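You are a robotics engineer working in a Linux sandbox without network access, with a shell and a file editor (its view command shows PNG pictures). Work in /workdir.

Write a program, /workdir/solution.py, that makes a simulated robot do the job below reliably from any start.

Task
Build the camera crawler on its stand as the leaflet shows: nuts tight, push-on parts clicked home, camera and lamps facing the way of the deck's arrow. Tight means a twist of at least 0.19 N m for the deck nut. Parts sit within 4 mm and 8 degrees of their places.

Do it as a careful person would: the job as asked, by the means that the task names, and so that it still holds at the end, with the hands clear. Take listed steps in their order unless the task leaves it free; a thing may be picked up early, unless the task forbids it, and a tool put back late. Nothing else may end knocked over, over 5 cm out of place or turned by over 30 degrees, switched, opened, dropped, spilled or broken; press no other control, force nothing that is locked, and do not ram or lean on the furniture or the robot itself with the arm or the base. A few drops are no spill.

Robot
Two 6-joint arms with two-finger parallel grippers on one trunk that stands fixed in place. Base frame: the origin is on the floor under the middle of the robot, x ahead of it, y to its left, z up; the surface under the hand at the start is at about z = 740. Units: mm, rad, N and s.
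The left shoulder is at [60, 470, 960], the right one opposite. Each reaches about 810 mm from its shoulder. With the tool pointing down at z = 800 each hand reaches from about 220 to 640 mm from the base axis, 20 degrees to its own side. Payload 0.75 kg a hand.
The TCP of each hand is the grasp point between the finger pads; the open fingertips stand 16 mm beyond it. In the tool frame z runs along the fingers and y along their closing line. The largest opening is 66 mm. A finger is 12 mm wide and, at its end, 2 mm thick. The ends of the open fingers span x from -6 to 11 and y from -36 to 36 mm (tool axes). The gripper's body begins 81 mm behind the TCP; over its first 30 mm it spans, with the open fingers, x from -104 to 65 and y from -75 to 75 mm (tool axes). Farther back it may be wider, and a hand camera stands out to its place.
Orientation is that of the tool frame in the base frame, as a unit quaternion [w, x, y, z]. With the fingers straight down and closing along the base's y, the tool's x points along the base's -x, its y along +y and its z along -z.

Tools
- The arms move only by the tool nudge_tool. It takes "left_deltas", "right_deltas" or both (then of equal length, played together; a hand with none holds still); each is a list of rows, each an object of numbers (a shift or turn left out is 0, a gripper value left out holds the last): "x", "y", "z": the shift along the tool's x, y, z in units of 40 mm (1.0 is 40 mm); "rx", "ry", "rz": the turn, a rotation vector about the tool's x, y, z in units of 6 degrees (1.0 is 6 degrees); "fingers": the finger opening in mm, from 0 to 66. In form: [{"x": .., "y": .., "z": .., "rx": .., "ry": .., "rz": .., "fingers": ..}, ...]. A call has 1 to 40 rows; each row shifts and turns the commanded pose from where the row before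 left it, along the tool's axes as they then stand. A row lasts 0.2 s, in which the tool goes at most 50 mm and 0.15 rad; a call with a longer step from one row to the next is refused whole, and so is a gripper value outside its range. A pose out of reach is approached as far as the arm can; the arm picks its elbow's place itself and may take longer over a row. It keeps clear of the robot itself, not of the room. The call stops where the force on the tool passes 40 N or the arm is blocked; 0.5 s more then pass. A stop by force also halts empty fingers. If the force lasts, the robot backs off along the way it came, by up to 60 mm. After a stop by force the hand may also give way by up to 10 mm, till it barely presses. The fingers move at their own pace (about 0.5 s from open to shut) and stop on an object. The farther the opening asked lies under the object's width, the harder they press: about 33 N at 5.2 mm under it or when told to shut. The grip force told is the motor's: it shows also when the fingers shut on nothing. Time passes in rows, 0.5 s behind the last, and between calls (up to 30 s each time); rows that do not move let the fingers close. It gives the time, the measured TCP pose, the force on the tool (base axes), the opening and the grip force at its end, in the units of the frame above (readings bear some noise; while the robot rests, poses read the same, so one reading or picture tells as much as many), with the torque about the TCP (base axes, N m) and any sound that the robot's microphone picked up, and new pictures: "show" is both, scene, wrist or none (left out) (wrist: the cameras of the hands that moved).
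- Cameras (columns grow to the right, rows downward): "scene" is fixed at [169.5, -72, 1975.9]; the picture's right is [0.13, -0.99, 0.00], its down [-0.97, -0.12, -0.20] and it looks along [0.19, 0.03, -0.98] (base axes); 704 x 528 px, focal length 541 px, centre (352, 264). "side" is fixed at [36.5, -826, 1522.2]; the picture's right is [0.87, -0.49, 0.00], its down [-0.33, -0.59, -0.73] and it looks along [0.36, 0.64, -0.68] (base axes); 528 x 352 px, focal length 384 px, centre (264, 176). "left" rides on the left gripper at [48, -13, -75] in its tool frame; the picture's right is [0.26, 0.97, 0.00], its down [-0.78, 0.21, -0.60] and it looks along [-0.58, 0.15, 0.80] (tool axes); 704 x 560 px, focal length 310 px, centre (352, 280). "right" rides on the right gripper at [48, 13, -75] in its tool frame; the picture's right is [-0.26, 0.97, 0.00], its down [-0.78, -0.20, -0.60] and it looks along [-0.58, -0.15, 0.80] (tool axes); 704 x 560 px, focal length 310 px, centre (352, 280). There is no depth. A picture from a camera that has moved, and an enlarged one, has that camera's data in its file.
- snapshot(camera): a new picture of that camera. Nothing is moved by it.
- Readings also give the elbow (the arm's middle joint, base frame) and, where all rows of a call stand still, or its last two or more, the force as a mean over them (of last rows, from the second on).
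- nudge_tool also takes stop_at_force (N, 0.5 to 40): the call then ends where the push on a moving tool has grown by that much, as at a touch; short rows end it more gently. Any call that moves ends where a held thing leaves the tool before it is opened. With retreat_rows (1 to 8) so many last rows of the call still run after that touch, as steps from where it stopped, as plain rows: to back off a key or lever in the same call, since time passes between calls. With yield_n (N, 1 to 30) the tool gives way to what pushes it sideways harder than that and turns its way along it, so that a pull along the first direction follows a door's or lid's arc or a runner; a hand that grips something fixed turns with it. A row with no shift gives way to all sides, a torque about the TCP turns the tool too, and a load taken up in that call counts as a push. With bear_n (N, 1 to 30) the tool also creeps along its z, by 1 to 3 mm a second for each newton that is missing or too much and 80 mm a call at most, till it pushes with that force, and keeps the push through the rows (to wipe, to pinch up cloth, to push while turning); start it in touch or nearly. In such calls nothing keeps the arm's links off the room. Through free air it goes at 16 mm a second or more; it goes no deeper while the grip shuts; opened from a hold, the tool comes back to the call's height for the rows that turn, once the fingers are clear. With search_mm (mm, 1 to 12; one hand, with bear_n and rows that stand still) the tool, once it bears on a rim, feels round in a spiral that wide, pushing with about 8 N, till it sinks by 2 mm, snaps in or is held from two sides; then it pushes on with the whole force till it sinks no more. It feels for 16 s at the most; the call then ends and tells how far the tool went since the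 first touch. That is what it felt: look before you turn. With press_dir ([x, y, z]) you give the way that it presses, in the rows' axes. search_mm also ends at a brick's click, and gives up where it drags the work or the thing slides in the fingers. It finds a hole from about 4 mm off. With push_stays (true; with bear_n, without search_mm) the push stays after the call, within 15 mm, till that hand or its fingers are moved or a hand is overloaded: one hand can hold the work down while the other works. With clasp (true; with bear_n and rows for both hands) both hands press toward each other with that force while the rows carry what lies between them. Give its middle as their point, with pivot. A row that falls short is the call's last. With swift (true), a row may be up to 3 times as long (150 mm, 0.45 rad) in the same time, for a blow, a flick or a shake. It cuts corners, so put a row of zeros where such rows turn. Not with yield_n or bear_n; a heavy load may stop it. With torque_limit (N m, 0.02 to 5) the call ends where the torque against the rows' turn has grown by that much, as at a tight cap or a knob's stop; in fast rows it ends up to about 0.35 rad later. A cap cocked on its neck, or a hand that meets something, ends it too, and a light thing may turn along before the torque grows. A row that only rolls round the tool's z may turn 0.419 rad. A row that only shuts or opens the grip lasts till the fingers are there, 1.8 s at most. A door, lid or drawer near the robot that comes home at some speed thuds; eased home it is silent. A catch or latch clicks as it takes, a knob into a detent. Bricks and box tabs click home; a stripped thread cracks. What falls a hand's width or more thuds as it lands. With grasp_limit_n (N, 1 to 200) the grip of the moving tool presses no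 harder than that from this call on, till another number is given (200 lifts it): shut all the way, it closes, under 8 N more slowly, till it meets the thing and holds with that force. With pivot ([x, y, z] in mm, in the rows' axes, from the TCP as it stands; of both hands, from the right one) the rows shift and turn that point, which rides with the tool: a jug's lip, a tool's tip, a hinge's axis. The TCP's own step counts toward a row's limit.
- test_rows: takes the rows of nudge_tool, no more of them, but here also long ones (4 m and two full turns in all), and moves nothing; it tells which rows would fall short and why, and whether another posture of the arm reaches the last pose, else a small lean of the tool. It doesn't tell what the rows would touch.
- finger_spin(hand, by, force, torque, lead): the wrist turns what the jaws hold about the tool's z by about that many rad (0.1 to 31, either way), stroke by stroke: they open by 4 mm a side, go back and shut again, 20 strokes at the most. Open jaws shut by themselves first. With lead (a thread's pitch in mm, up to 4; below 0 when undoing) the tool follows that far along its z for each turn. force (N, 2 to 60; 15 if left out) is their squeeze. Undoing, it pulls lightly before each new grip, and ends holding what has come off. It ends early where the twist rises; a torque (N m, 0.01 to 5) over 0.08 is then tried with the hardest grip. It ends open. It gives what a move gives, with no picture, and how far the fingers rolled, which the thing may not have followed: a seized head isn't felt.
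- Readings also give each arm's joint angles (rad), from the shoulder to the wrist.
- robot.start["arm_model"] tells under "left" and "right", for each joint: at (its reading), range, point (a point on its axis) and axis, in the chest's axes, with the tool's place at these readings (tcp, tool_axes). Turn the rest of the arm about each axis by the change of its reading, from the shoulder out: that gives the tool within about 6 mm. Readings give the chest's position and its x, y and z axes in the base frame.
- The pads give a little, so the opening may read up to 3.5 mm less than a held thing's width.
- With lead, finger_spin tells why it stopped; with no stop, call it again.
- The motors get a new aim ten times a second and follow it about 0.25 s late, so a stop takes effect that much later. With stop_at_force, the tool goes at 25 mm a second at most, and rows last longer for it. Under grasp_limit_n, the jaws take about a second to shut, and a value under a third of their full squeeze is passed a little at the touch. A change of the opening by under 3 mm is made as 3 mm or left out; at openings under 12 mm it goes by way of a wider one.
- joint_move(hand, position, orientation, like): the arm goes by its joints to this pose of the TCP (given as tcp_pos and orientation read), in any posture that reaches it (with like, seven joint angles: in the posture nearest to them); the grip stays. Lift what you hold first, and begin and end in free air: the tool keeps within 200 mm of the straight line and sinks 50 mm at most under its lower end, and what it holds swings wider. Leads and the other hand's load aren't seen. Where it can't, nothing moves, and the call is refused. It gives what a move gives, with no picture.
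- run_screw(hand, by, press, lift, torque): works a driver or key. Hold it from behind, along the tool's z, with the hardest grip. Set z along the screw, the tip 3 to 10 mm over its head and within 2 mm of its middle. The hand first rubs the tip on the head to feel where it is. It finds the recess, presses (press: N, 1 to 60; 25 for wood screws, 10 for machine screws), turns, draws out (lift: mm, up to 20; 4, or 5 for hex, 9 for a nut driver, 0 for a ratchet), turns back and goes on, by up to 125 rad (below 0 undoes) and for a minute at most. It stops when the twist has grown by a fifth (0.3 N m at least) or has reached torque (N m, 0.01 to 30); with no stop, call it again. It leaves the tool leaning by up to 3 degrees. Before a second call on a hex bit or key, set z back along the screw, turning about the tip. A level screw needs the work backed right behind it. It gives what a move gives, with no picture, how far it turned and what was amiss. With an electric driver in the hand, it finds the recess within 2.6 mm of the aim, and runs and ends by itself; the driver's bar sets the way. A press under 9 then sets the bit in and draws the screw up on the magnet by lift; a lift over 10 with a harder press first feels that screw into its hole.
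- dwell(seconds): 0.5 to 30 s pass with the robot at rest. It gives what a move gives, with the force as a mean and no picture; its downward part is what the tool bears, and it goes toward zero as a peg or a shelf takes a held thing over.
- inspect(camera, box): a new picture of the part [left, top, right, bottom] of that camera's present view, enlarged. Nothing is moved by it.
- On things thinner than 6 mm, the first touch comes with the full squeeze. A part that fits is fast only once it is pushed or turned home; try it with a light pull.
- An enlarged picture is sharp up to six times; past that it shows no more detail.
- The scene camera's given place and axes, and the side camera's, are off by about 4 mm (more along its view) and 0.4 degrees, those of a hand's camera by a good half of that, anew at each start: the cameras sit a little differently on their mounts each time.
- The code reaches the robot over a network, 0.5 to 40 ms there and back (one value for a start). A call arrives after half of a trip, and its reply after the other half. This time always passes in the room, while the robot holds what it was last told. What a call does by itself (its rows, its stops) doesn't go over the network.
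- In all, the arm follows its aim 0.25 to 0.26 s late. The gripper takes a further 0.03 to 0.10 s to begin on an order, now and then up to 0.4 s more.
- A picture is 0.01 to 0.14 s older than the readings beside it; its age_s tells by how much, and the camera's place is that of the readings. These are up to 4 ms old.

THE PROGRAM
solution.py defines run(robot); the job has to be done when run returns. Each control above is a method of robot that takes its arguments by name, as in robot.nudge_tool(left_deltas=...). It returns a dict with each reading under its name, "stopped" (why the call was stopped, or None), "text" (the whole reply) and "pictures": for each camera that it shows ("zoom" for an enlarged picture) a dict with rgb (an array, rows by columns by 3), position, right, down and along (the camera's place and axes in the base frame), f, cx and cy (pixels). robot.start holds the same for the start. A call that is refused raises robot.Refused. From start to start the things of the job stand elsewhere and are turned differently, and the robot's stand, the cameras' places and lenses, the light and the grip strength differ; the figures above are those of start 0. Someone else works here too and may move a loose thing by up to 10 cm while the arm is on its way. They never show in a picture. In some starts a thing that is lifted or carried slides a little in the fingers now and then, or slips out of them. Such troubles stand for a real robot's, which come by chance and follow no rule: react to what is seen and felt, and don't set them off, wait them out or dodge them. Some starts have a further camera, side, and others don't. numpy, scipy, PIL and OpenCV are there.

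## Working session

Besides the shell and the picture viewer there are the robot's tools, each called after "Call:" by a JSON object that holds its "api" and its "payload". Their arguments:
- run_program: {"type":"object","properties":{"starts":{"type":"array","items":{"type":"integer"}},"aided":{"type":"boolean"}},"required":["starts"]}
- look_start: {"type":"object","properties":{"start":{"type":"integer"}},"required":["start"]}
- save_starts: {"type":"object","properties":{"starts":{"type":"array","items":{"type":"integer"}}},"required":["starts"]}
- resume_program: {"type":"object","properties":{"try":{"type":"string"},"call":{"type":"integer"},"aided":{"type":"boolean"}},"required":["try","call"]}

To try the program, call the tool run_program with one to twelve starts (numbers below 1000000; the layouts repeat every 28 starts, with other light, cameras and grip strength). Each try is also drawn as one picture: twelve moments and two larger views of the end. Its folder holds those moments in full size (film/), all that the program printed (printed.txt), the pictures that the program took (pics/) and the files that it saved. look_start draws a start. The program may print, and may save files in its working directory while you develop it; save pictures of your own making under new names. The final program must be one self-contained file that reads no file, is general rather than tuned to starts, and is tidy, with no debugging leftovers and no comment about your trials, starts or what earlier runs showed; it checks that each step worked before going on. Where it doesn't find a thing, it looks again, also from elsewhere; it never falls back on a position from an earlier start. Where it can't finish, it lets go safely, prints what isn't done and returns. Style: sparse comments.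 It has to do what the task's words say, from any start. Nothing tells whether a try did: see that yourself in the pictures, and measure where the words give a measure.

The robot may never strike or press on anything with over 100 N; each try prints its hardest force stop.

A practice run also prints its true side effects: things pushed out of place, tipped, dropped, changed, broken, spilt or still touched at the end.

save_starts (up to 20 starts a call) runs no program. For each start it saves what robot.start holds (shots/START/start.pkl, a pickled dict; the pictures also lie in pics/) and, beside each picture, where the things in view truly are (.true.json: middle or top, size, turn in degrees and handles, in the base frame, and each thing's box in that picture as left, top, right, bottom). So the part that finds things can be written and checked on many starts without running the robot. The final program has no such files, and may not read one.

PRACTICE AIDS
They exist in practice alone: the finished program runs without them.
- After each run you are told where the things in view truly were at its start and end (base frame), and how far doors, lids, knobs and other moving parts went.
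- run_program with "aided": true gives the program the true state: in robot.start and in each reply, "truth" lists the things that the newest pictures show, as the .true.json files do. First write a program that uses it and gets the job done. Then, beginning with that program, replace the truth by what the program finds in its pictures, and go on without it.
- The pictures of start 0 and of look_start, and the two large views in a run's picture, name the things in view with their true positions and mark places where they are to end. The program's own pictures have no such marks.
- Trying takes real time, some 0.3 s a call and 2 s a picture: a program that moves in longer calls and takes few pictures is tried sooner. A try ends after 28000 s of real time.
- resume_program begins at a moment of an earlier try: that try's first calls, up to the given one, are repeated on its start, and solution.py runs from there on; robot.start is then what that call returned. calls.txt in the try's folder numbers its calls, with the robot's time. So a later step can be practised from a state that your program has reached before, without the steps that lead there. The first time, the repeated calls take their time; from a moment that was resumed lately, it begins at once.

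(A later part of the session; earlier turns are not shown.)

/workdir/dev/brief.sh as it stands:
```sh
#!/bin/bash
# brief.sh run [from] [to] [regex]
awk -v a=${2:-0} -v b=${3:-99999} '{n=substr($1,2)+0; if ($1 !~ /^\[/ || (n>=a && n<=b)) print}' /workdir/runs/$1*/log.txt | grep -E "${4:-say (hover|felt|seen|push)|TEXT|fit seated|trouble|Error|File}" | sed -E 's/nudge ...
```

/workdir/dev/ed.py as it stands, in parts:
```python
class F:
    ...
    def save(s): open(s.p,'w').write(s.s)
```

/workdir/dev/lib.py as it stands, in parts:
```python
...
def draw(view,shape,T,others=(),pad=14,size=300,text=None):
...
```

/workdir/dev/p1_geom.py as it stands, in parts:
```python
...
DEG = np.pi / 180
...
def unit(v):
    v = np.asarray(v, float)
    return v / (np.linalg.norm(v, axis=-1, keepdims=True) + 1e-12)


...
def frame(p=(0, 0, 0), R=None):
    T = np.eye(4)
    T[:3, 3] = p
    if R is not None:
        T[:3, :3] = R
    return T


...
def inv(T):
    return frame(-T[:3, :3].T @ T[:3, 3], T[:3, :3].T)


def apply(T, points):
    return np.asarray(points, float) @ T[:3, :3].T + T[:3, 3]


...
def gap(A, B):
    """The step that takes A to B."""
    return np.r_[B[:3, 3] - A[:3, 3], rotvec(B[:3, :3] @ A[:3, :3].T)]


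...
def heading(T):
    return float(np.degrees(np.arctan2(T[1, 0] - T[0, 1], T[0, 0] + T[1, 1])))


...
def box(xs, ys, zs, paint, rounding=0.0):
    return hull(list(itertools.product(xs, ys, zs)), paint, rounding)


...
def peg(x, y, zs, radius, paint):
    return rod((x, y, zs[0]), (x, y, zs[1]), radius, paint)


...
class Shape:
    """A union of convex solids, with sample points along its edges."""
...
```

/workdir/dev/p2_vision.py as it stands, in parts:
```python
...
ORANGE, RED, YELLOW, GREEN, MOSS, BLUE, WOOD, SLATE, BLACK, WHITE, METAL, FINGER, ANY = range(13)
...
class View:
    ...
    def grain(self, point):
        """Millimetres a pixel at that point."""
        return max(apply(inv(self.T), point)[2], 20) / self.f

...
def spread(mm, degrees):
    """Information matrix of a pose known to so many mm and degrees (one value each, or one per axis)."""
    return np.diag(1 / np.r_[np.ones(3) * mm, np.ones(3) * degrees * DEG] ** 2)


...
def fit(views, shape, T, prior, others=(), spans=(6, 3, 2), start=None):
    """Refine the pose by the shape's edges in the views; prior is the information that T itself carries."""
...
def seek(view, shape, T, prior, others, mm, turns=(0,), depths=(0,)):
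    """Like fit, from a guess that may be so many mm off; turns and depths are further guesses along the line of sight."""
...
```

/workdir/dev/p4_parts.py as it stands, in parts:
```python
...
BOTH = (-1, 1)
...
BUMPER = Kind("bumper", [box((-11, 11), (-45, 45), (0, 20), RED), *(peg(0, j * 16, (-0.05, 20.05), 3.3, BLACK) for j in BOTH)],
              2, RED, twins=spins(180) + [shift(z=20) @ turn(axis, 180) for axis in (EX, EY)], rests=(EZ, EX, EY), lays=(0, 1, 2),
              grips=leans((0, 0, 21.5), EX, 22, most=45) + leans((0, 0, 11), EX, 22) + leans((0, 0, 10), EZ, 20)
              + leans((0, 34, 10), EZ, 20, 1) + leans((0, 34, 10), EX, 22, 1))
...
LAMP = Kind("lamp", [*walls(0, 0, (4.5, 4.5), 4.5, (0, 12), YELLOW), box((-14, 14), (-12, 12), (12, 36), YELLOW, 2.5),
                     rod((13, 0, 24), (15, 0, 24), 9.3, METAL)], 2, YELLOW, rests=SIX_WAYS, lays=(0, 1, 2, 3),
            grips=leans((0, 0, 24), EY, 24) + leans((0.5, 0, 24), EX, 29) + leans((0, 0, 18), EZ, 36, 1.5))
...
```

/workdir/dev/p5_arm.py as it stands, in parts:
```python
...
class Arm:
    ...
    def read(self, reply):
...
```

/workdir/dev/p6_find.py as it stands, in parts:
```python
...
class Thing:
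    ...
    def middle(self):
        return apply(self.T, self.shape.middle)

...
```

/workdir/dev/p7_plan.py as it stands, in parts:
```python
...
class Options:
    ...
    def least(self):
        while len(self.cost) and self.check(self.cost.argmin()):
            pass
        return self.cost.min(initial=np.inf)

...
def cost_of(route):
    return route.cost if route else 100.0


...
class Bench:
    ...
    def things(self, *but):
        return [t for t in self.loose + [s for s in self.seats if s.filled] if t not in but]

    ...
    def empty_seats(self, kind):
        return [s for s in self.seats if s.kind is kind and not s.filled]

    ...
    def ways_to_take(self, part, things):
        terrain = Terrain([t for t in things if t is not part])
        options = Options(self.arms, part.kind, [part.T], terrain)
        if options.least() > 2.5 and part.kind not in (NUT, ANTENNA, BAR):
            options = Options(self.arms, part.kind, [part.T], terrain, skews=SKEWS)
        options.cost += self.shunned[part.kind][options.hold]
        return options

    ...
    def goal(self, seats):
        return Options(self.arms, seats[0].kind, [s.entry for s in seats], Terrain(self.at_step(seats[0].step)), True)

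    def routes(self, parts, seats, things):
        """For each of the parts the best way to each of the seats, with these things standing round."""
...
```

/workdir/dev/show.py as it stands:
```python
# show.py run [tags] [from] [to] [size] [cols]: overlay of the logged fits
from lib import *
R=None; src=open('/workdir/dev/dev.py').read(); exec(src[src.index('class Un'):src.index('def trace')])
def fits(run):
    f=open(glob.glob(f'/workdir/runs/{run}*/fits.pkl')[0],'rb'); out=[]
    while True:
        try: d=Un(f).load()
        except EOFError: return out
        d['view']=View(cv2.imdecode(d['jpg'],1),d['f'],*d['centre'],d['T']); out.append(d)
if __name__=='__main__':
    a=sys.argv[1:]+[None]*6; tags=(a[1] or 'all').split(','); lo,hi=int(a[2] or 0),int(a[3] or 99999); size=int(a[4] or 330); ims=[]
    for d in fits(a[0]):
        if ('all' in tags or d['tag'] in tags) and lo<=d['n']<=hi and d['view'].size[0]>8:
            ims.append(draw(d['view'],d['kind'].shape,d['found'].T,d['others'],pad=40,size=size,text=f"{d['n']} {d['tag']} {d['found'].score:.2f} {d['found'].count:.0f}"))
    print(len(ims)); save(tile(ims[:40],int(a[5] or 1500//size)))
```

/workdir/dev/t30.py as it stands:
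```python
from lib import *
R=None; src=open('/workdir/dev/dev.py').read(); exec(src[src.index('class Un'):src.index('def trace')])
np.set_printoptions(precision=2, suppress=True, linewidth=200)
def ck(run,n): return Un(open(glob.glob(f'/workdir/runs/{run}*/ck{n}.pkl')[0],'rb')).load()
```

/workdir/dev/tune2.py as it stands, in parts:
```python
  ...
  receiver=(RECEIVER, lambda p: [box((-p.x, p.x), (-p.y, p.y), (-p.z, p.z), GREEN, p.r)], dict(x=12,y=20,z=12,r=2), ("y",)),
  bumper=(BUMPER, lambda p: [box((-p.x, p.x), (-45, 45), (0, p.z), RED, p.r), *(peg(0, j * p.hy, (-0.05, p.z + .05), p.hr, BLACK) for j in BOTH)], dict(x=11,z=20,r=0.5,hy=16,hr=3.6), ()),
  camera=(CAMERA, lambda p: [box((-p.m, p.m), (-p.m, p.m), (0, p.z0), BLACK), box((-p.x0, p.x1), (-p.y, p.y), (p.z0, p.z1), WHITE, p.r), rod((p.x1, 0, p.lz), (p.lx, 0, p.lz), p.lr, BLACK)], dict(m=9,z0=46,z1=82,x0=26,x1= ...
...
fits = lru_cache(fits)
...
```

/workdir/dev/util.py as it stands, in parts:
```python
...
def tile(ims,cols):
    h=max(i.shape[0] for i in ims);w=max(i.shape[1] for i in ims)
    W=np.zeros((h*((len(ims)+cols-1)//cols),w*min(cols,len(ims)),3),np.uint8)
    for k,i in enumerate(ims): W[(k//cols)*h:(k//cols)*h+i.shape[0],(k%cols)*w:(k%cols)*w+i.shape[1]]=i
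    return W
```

```bash
cd /workdir/dev; ./brief.sh 035_start1028 486 600 "." 170 | grep -v -E "fit stays|roll |CHECKP|^ " | cut -c1-130 | head -70; python3 show.py 035_start1028 base,seated,held 545 599 300 5
```

```text
[486] fit held bumper 0.44 138 [-0.4 -0.1 -0.1 0. 1. 0.1]
[487] fit base chassis 0.66 241 [-0.5 0.3 0.3 0.1 0.2 -0. ]
[487] RELERR bumper [ 0.2 -1.3 3. ] tool [ 1.4 -0.4 -2.9] base [-5.4 -0.2 -0.9]
[488] hover bumper [-0.2 -0.3 18.8 -0.2 -0. -0. ]
[489] down 12 bumper [-0.4 0.8 12.5 0.2 -0.1 0. ]
[490] down 9 bumper [-0.5 0.9 9.4 0.2 -0.1 -0. ]
[491] fit held bumper 0.42 140 [ 0.3 -0.1 0.2 -0. -0.9 -0. ]
[491] seen bumper [-0.4 0.6 9.3 1.1 -0.2 0. ]
[497] fit base chassis 0.61 322 [ 0.1 -0.1 -0.2 0.1 0. -0.1]
[498] fit seated bumper 0.70 165 [-0.1 -0.5 2.9 -0. -0.2 0. ]
[499] truth [('stand', 394.0, -33.0, 171.0, 0, [740.0, 796.0]), ('chassis', 394.0, -34.0, -8.0, 0, [786.0, 847.0]), ('bumper', 282
[502] push 5 9.19 [-1. -2.3 2.3] 49.90
[503] push 5 5.98 [0.1 0.6 3.1] 50.20
[504] push 5 5.68 [-0.3 -0.8 6.1] 49.90
[510] fit base chassis 0.61 326 [ 0. 0.2 -0.2 0.1 0. 0. ]
[511] fit seated bumper 0.69 165 [-0. -0.5 2.8 0.1 -0.2 0. ]
[512] truth [('stand', 394.0, -33.0, 171.0, 0, [740.0, 796.0]), ('chassis', 394.0, -34.0, -8.0, 0, [786.0, 847.0]), ('bumper', 282
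[516] push 5 12.76 [1.6 2.2 2.8] 49.90
[517] push 5 7.03 [1.3 1.9 3.1] 49.90
[518] push 5 5.51 [2.8 5.9 6.7] 49.90
[519] push 5 5.33 [3.5 6.3 8.2] 49.90
[525] fit base chassis 0.61 308 [ 0.2 -0.3 -0.2 0.1 -0. -0.2]
[526] fit seated bumper 0.71 165 [ 0.1 -0.4 2.3 -0. -0.1 0.1]
[527] truth [('stand', 394.0, -33.0, 171.0, 0, [740.0, 796.0]), ('chassis', 394.0, -34.0, -9.0, 0, [786.0, 847.0]), ('bumper', 283
[529] fit look bumper 0.60 111 [-0.6 0.7 -0.3 -0.2 -0.2 -0.1]
[535] pinch 20.00 22 [-0. 0.5 1.5 0.2 -0.2 0.1]
[538] fit held bumper 0.74 117 [-0.7 -0. 3.8 -0.6 -1.7 0.6]
[540] fit held bumper 0.56 116 [ 0.4 0.1 -0.1 -0.3 0.8 0.5]
[541] fit base chassis 0.80 136 [-0.2 -0.3 -0.2 0. 0.1 0.3]
[546] fit held bumper 0.55 111 [-0.3 -0. -0.2 0.1 -0.8 -0.4]
[547] fit base chassis 0.72 133 [-0.2 -0. -0.2 -0. -0. -0.1]
[547] RELERR bumper [-0.6 -2. 2.5] tool [ 0.6 0.2 -3.1] base [-5.2 0.2 -0.5]
[551] hover bumper [ 0.3 0.4 18.8 0.7 -0.4 -0. ]
[552] down 12 bumper [ 2.1 0.2 15.4 0.2 -0.5 -0. ]
[553] TEXT : [2.1, 0.8, -3.7] | : SANK
[553] felt bumper [ 7.6 4.6 11.6 2. -2. -0.4]
[554] fit held bumper 0.59 117 [ 0.1 0. -0. 0. 0.6 -0.1]
[554] seen bumper [ 7.6 4.5 11.6 1.4 -2. -0.3]
[559] fit held bumper 0.60 112 [-0. 0. -0.1 -0.1 -0. -0. ]
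[560] fit base chassis 0.53 140 [ 0.8 0.4 0. -0. -0. 0.2]
[560] RELERR bumper [-0.1 -2.1 2.6] tool [ 0.5 -0.3 -3.3] base [-5. 0.8 -0.7]
[564] hover bumper [ 1.2 0.7 20. 0.4 -0.4 -0.2]
[565] down 12 bumper [ 1.4 0.3 15.1 0.2 -0.5 0. ]
[566] TEXT : [1.8, 0.3, -4.6] | : SANK
[566] felt bumper [ 6. 3.6 10.2 1.6 -1.8 -0.7]
[567] fit held bumper 0.59 113 [-0. -0.1 -0.2 0.1 0.1 -0. ]
[567] seen bumper [ 6.1 3.5 10.4 1.5 -1.9 -0.7]
[571] fit held bumper 0.62 111 [ 0.2 0.1 0. -0.1 0.4 0. ]
[572] fit base chassis 0.74 124 [-0.2 -0.4 -0.2 -0. -0. -0. ]
[572] RELERR bumper [-0.2 -1.8 2.6] tool [ 0.4 -0.1 -3.2] base [-4.8 0.2 -0.4]
[574] hover bumper [ 1.8 0.1 18.3 0.2 0. 0.1]
[575] down 12 bumper [ 3.2 0.5 15.2 0.2 -0.3 0. ]
[576] TEXT : [1.4, 0.8, -0.1] | : SANK
[576] felt bumper [ 6.9 3.1 15.3 1.5 -1.5 -0.3]
[577] fit held bumper 0.65 115 [-0.1 -0.1 0. 0. -0.1 -0.1]
[577] seen bumper [ 7. 3.1 15.3 1.6 -1.6 -0.3]
[581] fit held bumper 0.66 116 [ 0.2 -0. -0.1 0. 0.4 0.1]
[582] fit base chassis 0.73 131 [ 0.2 0.1 -0.1 -0. -0. -0.2]
[582] RELERR bumper [-0.9 -2. 3.3] tool [ 0.2 0.6 -4. ] base [-5. 0.1 -0.6]
[584] hover bumper [-1.9 0.5 19.7 0. -0. -0. ]
[585] down 12 bumper [-2. 1.3 15.1 0.3 -0.3 0.1]
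[586] TEXT : [-0.6, -2.8, 0.2]
[586] felt bumper [ 0. 1. 3. 2.9 -1.7 1.1]
[587] fit held bumper 0.50 72 [ 0.3 0.4 -1.8 -0.2 1.1 0.2]
[587] seen bumper [-0.6 -0.2 4.3 1.9 -1.3 1. ]
[592] anchor [ 5.9 8.5 18. 2.9 -0.9 -1.3] [ 6. -54. -36. 40. -14. 11.]
[594] fit base chassis 0.17 177 [-2.8 0.7 0.1 0. -0. -0.3]
[595] fit seated bumper 0.35 132 [-0.6 0.1 0.9 0.4 2.2 -4.4]
[597] fit base chassis 0.36 58 [ 2.8 -0.8 -0. -0. -0. -2.3]
[598] fit seated bumper 0.46 83 [-0.9 0.3 -5.6 1.1 -1. -2. ]
16
```

View /workdir/pics/m.png

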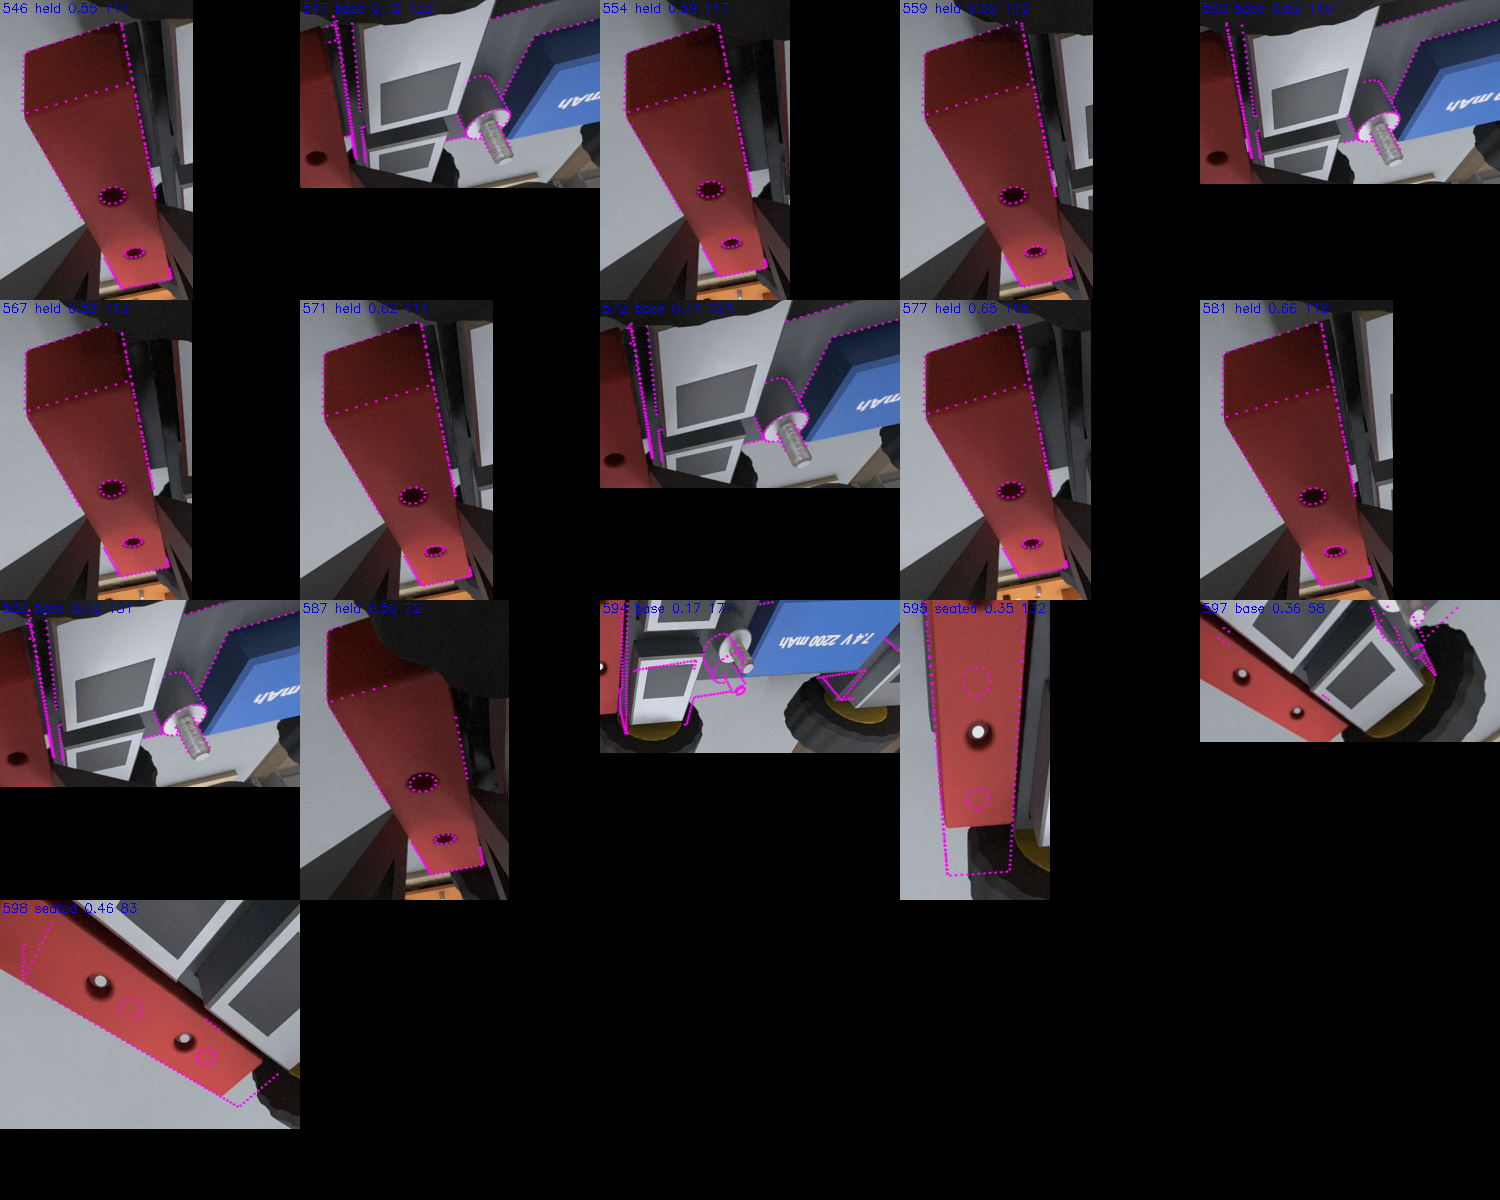

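```bash
cd /workdir/dev; tail -22 tune2.py | cut -c1-260; cat > t32.py <<'E'
from show import *
np.set_printoptions(precision=2, suppress=True, linewidth=200)
ims=[]
for run,n in (('035_start1009',497),('035_start1028',498),('035_start1028',486),('035_start1028',546)):
    d=[d for d in fits(run) if d['n']==n and d['kind'] is BUMPER][0]; v=d['view']
    best=None
    for dep in (-6,-3,0,3,6):
        T=d['found'].T; s=unit(T[:3,3]-v.T[:3,3])
        f=fit([v],BUMPER.shape,T,spread(20,10),d['others'],(8,5,3,2),frame(s*dep)@T)
        print(n,dep,f"{f.score:.2f}",np.r_[gap(d['before'],f.T)[:3],gap(d['before'],f.T)[3:]/DEG], v.grain(T[:3,3]).round(2))
        best=max(best or f,f,key=lambda f:f.score)
    ims.append(draw(v,BUMPER.shape,best.T,d['others'],pad=20,size=740))
save(tile(ims,2))
E
python3 t32.py
```

```text
            v, T, prior, others = o
            F = fit([v], sh, T, prior, others, spans=(6, 3)); T = o[1] = F.T; sc.append(F.score)
            line = outline(v, sh, T, others, 2500); sp = max(2, int(round(span * (1 - it / iters) * min(1.8, 0.5 / v.grain(T[:3, 3])))) + 1)
            places, scores = edge_choices(v, line, T, sp); eye = inv(T)[:3, :3] @ v.T[:3, 3] + inv(T)[:3, 3]
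            P0 = crests(sh.edges, eye)[0]; idx = cKDTree(P0).query(line.points)[1]
            world = apply(T, line.points); c = apply(inv(v.T), world)
            misses = places - (v.pixels(world) * line.across).sum(1)[:, None]; odds = scores * np.exp(-.5 * (misses / (sp * .55)) ** 2)
            miss = np.take_along_axis(misses, odds.argmax(1)[:, None], 1)[:, 0]; w = odds.max(1) * line.weight / 3 / (1 + (0.2 / v.grain(T[:3, 3])) ** 2)
            g = np.c_[line.across, -(line.across * c[:, :2]).sum(1) / c[:, 2]] * v.f / c[:, 2:] @ v.T[:3, :3].T
            Jp = np.c_[g, np.cross(world - T[:3, 3], g)]; gl = g @ T[:3, :3]
            Js = np.stack([((crests(sh.edges[idx] + 0.004 * d[idx], eye)[0] - P0[idx]) / 0.004 * gl).sum(1) for d in dE], 1)
            A = Jp.T @ (Jp * w[:, None]) + prior; B = Js.T @ (Jp * w[:, None]); K = B @ np.linalg.inv(A)
            H += Js.T @ (Js * w[:, None]) - K @ B.T; b += Js.T @ (w * miss) - K @ (Jp.T @ (w * miss))
        d = np.linalg.solve(H, b)
        for k, x in zip(keys, d): par[k] = round(par[k] + float(np.clip(x * 1.3, -2, 2)), 2)
        if it in (0, iters - 1): print(n, len(obs), np.round(np.percentile(sc, [0, 50, 100]), 2), end=' ')
    sd = np.sqrt(np.diag(np.linalg.inv(H)))
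    print(' '.join(f"{k}={par[k]}" + ('?' if s > .2 else '') for k, s in zip(keys, sd)))
    obs.sort(key=lambda o: o[0].grain(o[1][:3, 3]))
    return [draw(o[0], sh, o[1], o[3], pad=25, size=330) for o in obs[:8:2]]
fits = lru_cache(fits)
if __name__ == '__main__': save(tile([im for n in sys.argv[1].split(',') for im in tune(n, eval(sys.argv[2]))], 4))
497 -6 0.62 [-0.61 -1.67  3.36  0.63 -0.51  0.36] 0.25
497 -3 0.67 [-0.56 -0.4   3.51  0.17 -0.53  0.29] 0.25
497 0 0.67 [-0.57 -0.4   3.5   0.16 -0.53  0.29] 0.25
497 3 0.67 [-0.57 -0.4   3.5   0.17 -0.53  0.29] 0.25
497 6 0.68 [-0.56 -0.39  3.49  0.18 -0.53  0.29] 0.25
498 -6 0.63 [-0.4  -2.49  2.93 -0.7  -0.09 -0.14] 0.24
498 -3 0.67 [-0.11 -0.53  3.03 -0.02 -0.22  0.01] 0.24
498 0 0.68 [-0.1  -0.54  3.02 -0.05 -0.21  0.01] 0.24
498 3 0.68 [-0.1  -0.54  3.01 -0.06 -0.22  0.  ] 0.24
498 6 0.65 [-0.07 -0.63  2.8  -1.   -0.04 -0.23] 0.24
486 -6 0.31 [ 0.72 -0.5  -1.52 -3.97  0.47 -0.14] 0.22
486 -3 0.32 [-1.95 -0.79  0.79 -1.66  7.75 -0.18] 0.22
486 0 0.31 [-2.59 -0.65  1.   -2.86 10.04 -0.53] 0.22
486 3 0.25 [-1.1  -0.13  0.11 -1.59  5.56 -0.01] 0.22
486 6 0.24 [-1.12 -0.14  0.11 -1.63  5.57  0.03] 0.22
546 -6 0.37 [-0.46 -1.31  0.65  0.97 -0.27  0.81] 0.19
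546 -3 0.47 [ 0.03  0.39 -0.09  0.92  0.03  0.73] 0.19
546 0 0.53 [ 0.18  0.16  0.11  0.58 -0.46  0.38] 0.19
546 3 0.43 [ 0.25  0.6   0.16  0.21 -0.96  0.56] 0.19
546 6 0.46 [ 0.29  0.64  0.09  0.18 -0.83  0.49] 0.19
```

View /workdir/pics/m.png

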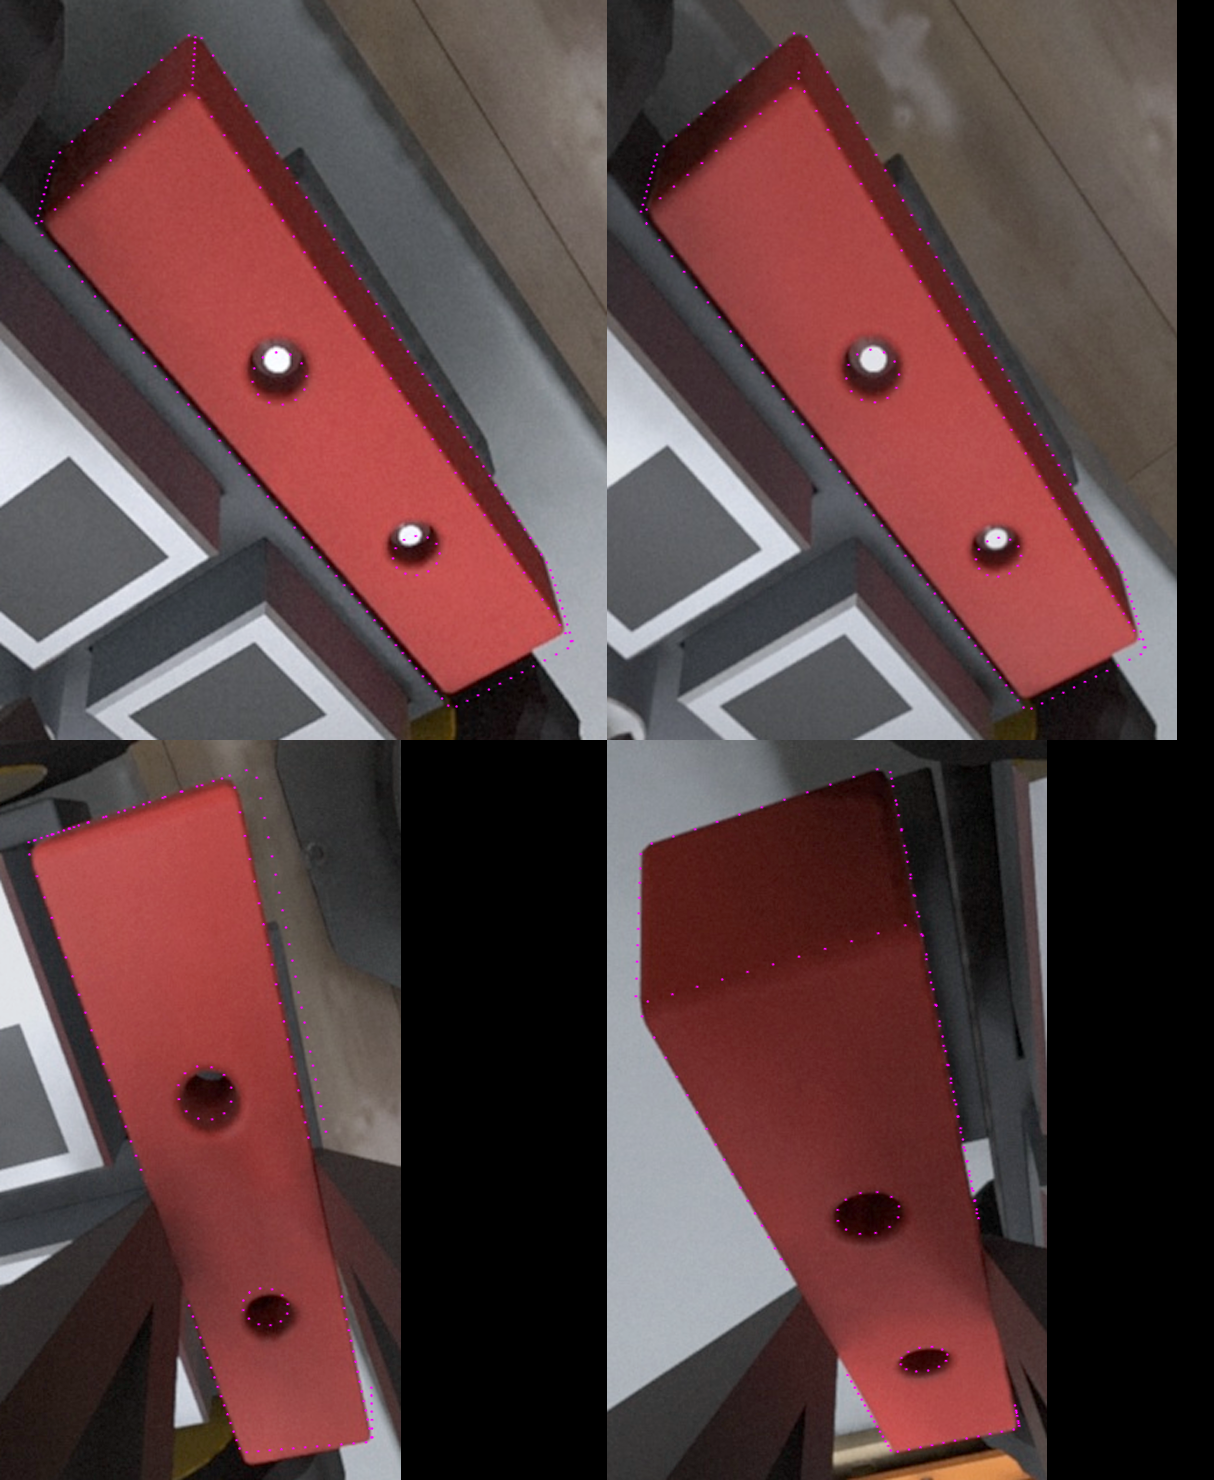

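```bash
cd /workdir/dev; sed -n '/^def box/,/^def peg/p' p1_geom.py | head -40; python3 - <<'E'
import re
s=open('tune2.py').read()
s=s.replace("dict(x=11,z=20,r=0.5,hy=16,hr=3.6), ()),","dict(x=11,z=20,r=2,hy=16,hr=3.6), ()),")
open('tune2.py','w').write(s)
E
time python3 tune2.py bumper "[('035_start1009',0,560),('035_start1028',0,590),('035_start1020',0,1400),('034_start12',0,1400)]"
```

```text
def box(xs, ys, zs, paint, rounding=0.0):
    return hull(list(itertools.product(xs, ys, zs)), paint, rounding)


def rod(a, b, radius, paint, rims=True):
    a, b = np.array(a, float), np.array(b, float)
    w = unit(b - a)
    u = unit(np.cross(w, EZ if abs(w[2]) < 0.9 else EX))
    corners = [c + radius * (i * u + j * np.cross(w, u)) for c in (a, b) for i in (-1, 1) for j in (-1, 1)]
    planes = np.array([np.r_[-w, w @ a], np.r_[w, -w @ b]])
    return Solid(planes, np.array(corners), paint, (a, b), radius, 0.0 if rims else 1.0)


def peg(x, y, zs, radius, paint):
bumper 48 [0.28 0.58 0.79] bumper 48 [0.31 0.62 0.8 ] x=10.78 z=20.57 r=0.55 hy=15.79 hr=3.37
real	0m10.437s
user	0m9.262s
sys	0m1.520s
```

View /workdir/pics/m.png

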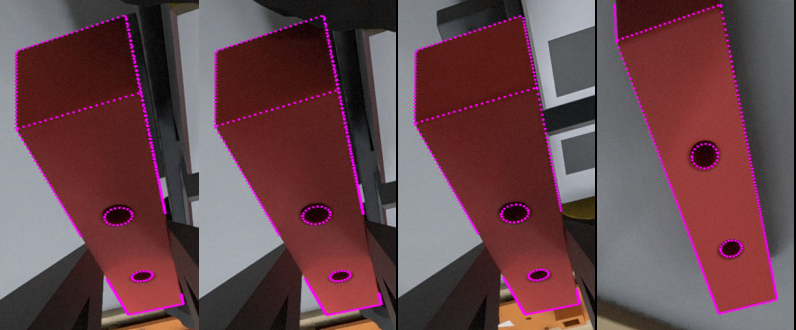

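```bash
cd /workdir/dev; cat > t32.py <<'E'
from show import *
np.set_printoptions(precision=2, suppress=True, linewidth=200)
ims=[]
for run,n in (('035_start1009',497),('035_start1028',498)):
    d=[d for d in fits(run) if d['n']==n and d['kind'] is BUMPER][0]; v=d['view']
    print(inv(d['before'])@v.T)
    ims.append(draw(v,BUMPER.shape,d['before'],(),pad=30,size=900))
save(tile(ims,2))
E
python3 t32.py
```

```text
[[ -0.83   0.39   0.4  -37.84]
 [  0.55   0.49   0.67 -71.93]
 [  0.07   0.78  -0.63 150.02]
 [  0.     0.     0.     1.  ]]
[[ -0.84   0.37   0.39 -33.78]
 [  0.54   0.5    0.68 -70.67]
 [  0.06   0.78  -0.62 153.74]
 [  0.     0.     0.     1.  ]]
```

View /workdir/pics/m.png

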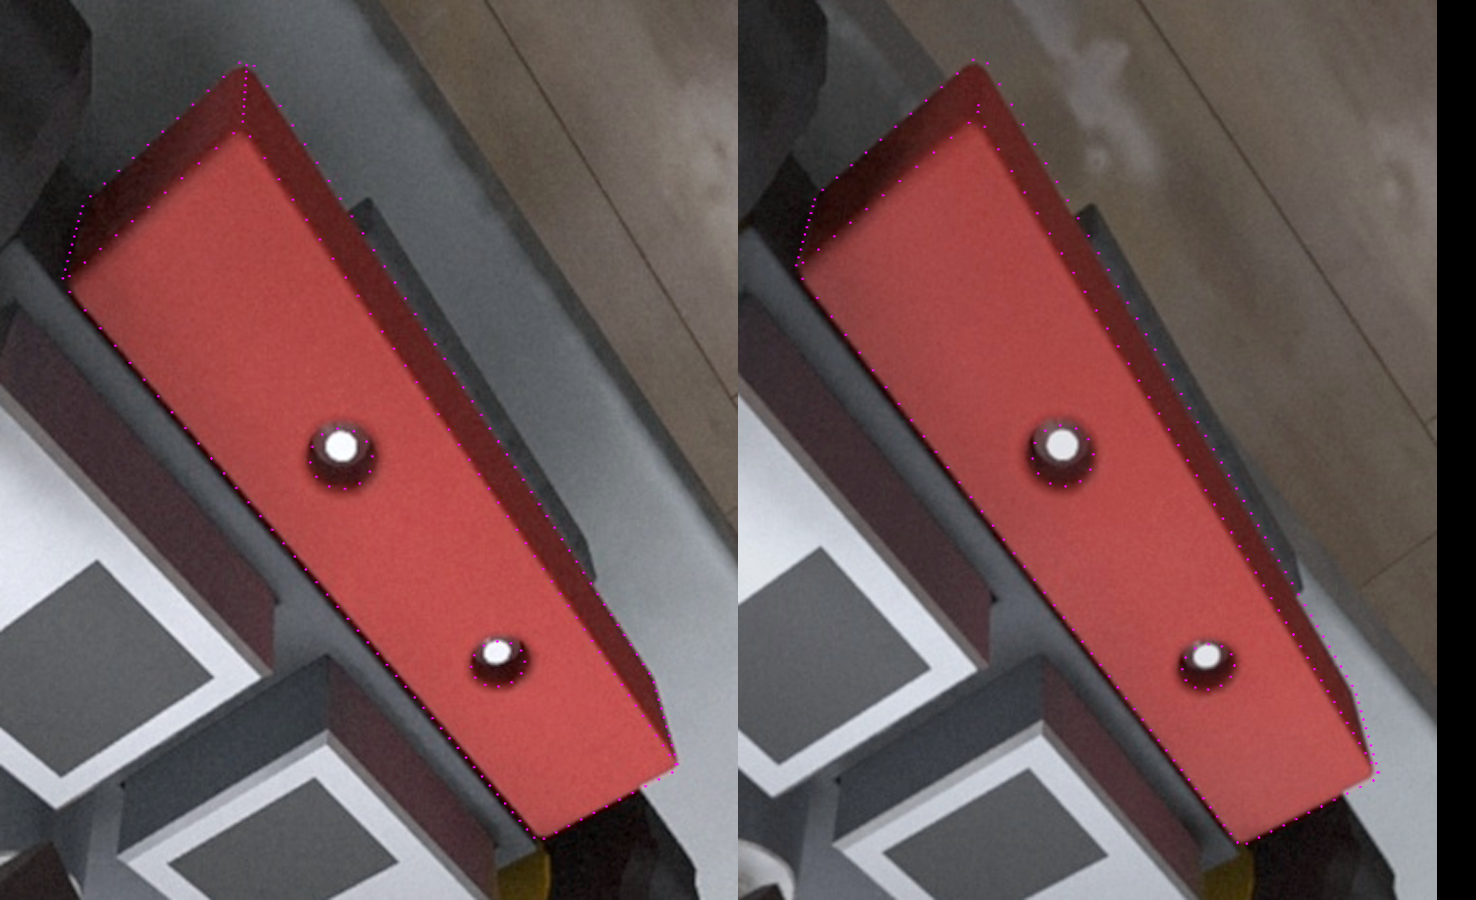

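```bash
cd /workdir/dev; cat > t32.py <<'E'
from show import *
import re
np.set_printoptions(precision=1, suppress=True, linewidth=200)
cases=[]
for run in ('035_start1009','035_start1028','035_start1020','034_start12'):
    F=[d for d in fits(run) if d['kind'] is BUMPER]; log=open(glob.glob(f'/workdir/runs/{run}*/log.txt')[0]).read()
    for n,e in re.findall(r'\[(\d+)\] RELERR bumper \[([^\]]*)\]',log):
        d=[d for d in F if d['n']==int(n)-1 and d['tag']=='held']
        if d: cases.append((d[0],frame(np.array(e.split(),float)+(0,0,-.7))@d[0]['found'].T))
    cases+=[(d,d['before']) for d in F if d['tag']=='seated' and not 590<d['n']<610][:3]
print([ (d['n'],d['tag'][0]) for d,_ in cases])
for r,hr,x in ((0,3.3,11),(1,3.6,11),(1.5,3.6,11),(2,3.6,11),(2.5,3.6,11),(1.5,3.9,11),(1.5,3.3,11)):
    sh=Shape([box((-x, x), (-45, 45), (0, 20), RED,r), *(peg(0, j * 16, (-0.05, 20.05), hr, BLACK) for j in BOTH)],2.0)
    out=[]
    for d,T in cases:
        f=seek(d['view'],sh,T,spread(3,3),d['others'],3); out.append([f.score*100,*(apply(f.T,sh.middle)-apply(T,sh.middle))])
    out=np.array(out); print(r,hr,x,'score',out[:,0].mean().round(),'z',out[:,3],'xy',np.abs(out[:,1:3]).mean().round(2))
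E
python3 t32.py
```

```text
[(484, 'h'), (578, 'h'), (589, 'h'), (497, 's'), (511, 's'), (526, 's'), (486, 'h'), (546, 'h'), (559, 'h'), (571, 'h'), (581, 'h'), (498, 's'), (511, 's'), (526, 's'), (778, 'h'), (792, 's'), (1044, 's'), (1368, 's'), (508, 'h'), (543, 'h'), (522, 's'), (557, 's')]
0 3.3 11 score 53.0 z [-4.8 -2.1 -1.1  3.2  3.1  3.5 -2.1  2.  -1.4 -1.4 -1.2  2.7  2.6  2.1 -1.9 -2.2 -1.7 -1.8 -1.1 -1.5  0.5 -0.8] xy 0.56
1 3.6 11 score 53.0 z [-2.3 -2.8 -0.1  2.6  2.3  2.6 -0.6  0.4 -0.8 -1.  -0.3  4.5  2.6  4.2 -1.4  0.   0.6  0.6 -0.3 -1.6  3.7 -0.6] xy 0.47
1.5 3.6 11 score 51.0 z [-1.2 -1.9  0.4  0.7  2.6  0.7 -0.1  0.8 -0.5 -0.6 -1.2  3.1  3.   0.9 -0.8  1.   1.8  1.8  0.1 -1.1  2.5  0.5] xy 0.45
2 3.6 11 score 49.0 z [-0.3 -2.8  1.   1.1  0.5  3.9  0.5  0.  -0.1 -0.2 -0.9  3.8  3.7  1.2 -0.8  1.8  3.3  3.2  0.  -0.6  2.   0.9] xy 0.51
2.5 3.6 11 score 45.0 z [-0.1 -2.6  1.7  1.5  0.9  1.5  0.6  0.3  0.1  0.1 -0.6  1.2  1.4  1.5 -0.5  2.7  0.9  0.9  0.9 -0.2  0.9  1.2] xy 0.5
1.5 3.9 11 score 52.0 z [-1.4 -2.   0.4  2.6  2.5  3.5 -0.1  0.8 -0.5 -0.6 -1.1  3.   3.   0.8 -0.8  1.   1.8  1.8  0.1 -1.1  2.4  0.2] xy 0.46
1.5 3.3 11 score 51.0 z [-1.4 -1.9  0.4  0.7  3.1  3.4 -0.2  0.8 -0.5 -0.6 -1.2  3.   0.7  0.8 -0.8  0.7  1.9  1.9  0.1 -1.1  2.5  0.3] xy 0.45
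```

```bash
cd /workdir/dev; python3 show.py 035_start1028 look 1120 1190 480 3; cat > t33.py <<'E'
from t30 import *
J=ck('035_start1028',1214)
lamps=[t for t in J.parts if t.kind is LAMP]
for t in lamps:
    print(t.T, t.votes, t.sure)
    o=J.ways_to_take(t,J.things()); print('least',o.least(),len(o.cost))
    print([ (round(cost_of(r),1), r and r.relays) for r in J.routes([t],J.empty_seats(LAMP),J.things())[0]])
print([J.goal([s]).least() for s in J.empty_seats(LAMP)], J.station.T[:2,3], heading(J.station.T))
print([(t.kind.name,t.middle.round()) for t in J.parts])
J=ck('035_start1028',1181)
for t in J.parts:
  if t.kind is LAMP: print(t.T, t.votes, [ (round(cost_of(r),1), r and r.relays) for r in J.routes([t],J.empty_seats(LAMP),J.things())[0]])
E
python3 t33.py
```

```text
3
[[   0.02   -0.32   -0.95  339.11]
 [  -0.01   -0.95    0.32 -481.55]
 [  -1.      0.01   -0.02  750.34]
 [   0.      0.      0.      1.  ]] [ 0.   -1.51] True
least 0.808768224804701 4
[(100.0, None), (100.0, None)]
[[   0.35   -0.92   -0.17  319.32]
 [   0.02   -0.18    0.98 -181.25]
 [  -0.94   -0.35   -0.04  750.37]
 [   0.      0.      0.      1.  ]] [ 0.   -0.52] False
least inf 0
[(100.0, None), (100.0, None)]
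[np.float64(0.0166375050548138), np.float64(1.196104444780223)] [397.52 -39.41] -14.095014712612302
[('lamp', array([ 322., -476.,  750.])), ('lamp', array([ 316., -164.,  749.])), ('roll bar', array([ 521., -410.,  798.])), ('roll bar', array([ 521., -364.,  798.])), ('antenna', array([ 438., -188.,  795.])), ('antenna', array([ 437., -237.,  795.]))]
[[  -0.     -0.35   -0.94  340.77]
 [  -0.     -0.94    0.35 -479.65]
 [  -1.      0.      0.    755.  ]
 [   0.      0.      0.      1.  ]] [ 0.   -0.51] [(np.float64(17.6), 1), (np.float64(20.7), 1)]
[[   0.35   -0.92   -0.17  319.32]
 [   0.02   -0.18    0.98 -181.25]
 [  -0.94   -0.35   -0.04  750.37]
 [   0.      0.      0.      1.  ]] [ 0.   -0.52] [(100.0, None), (100.0, None)]
```

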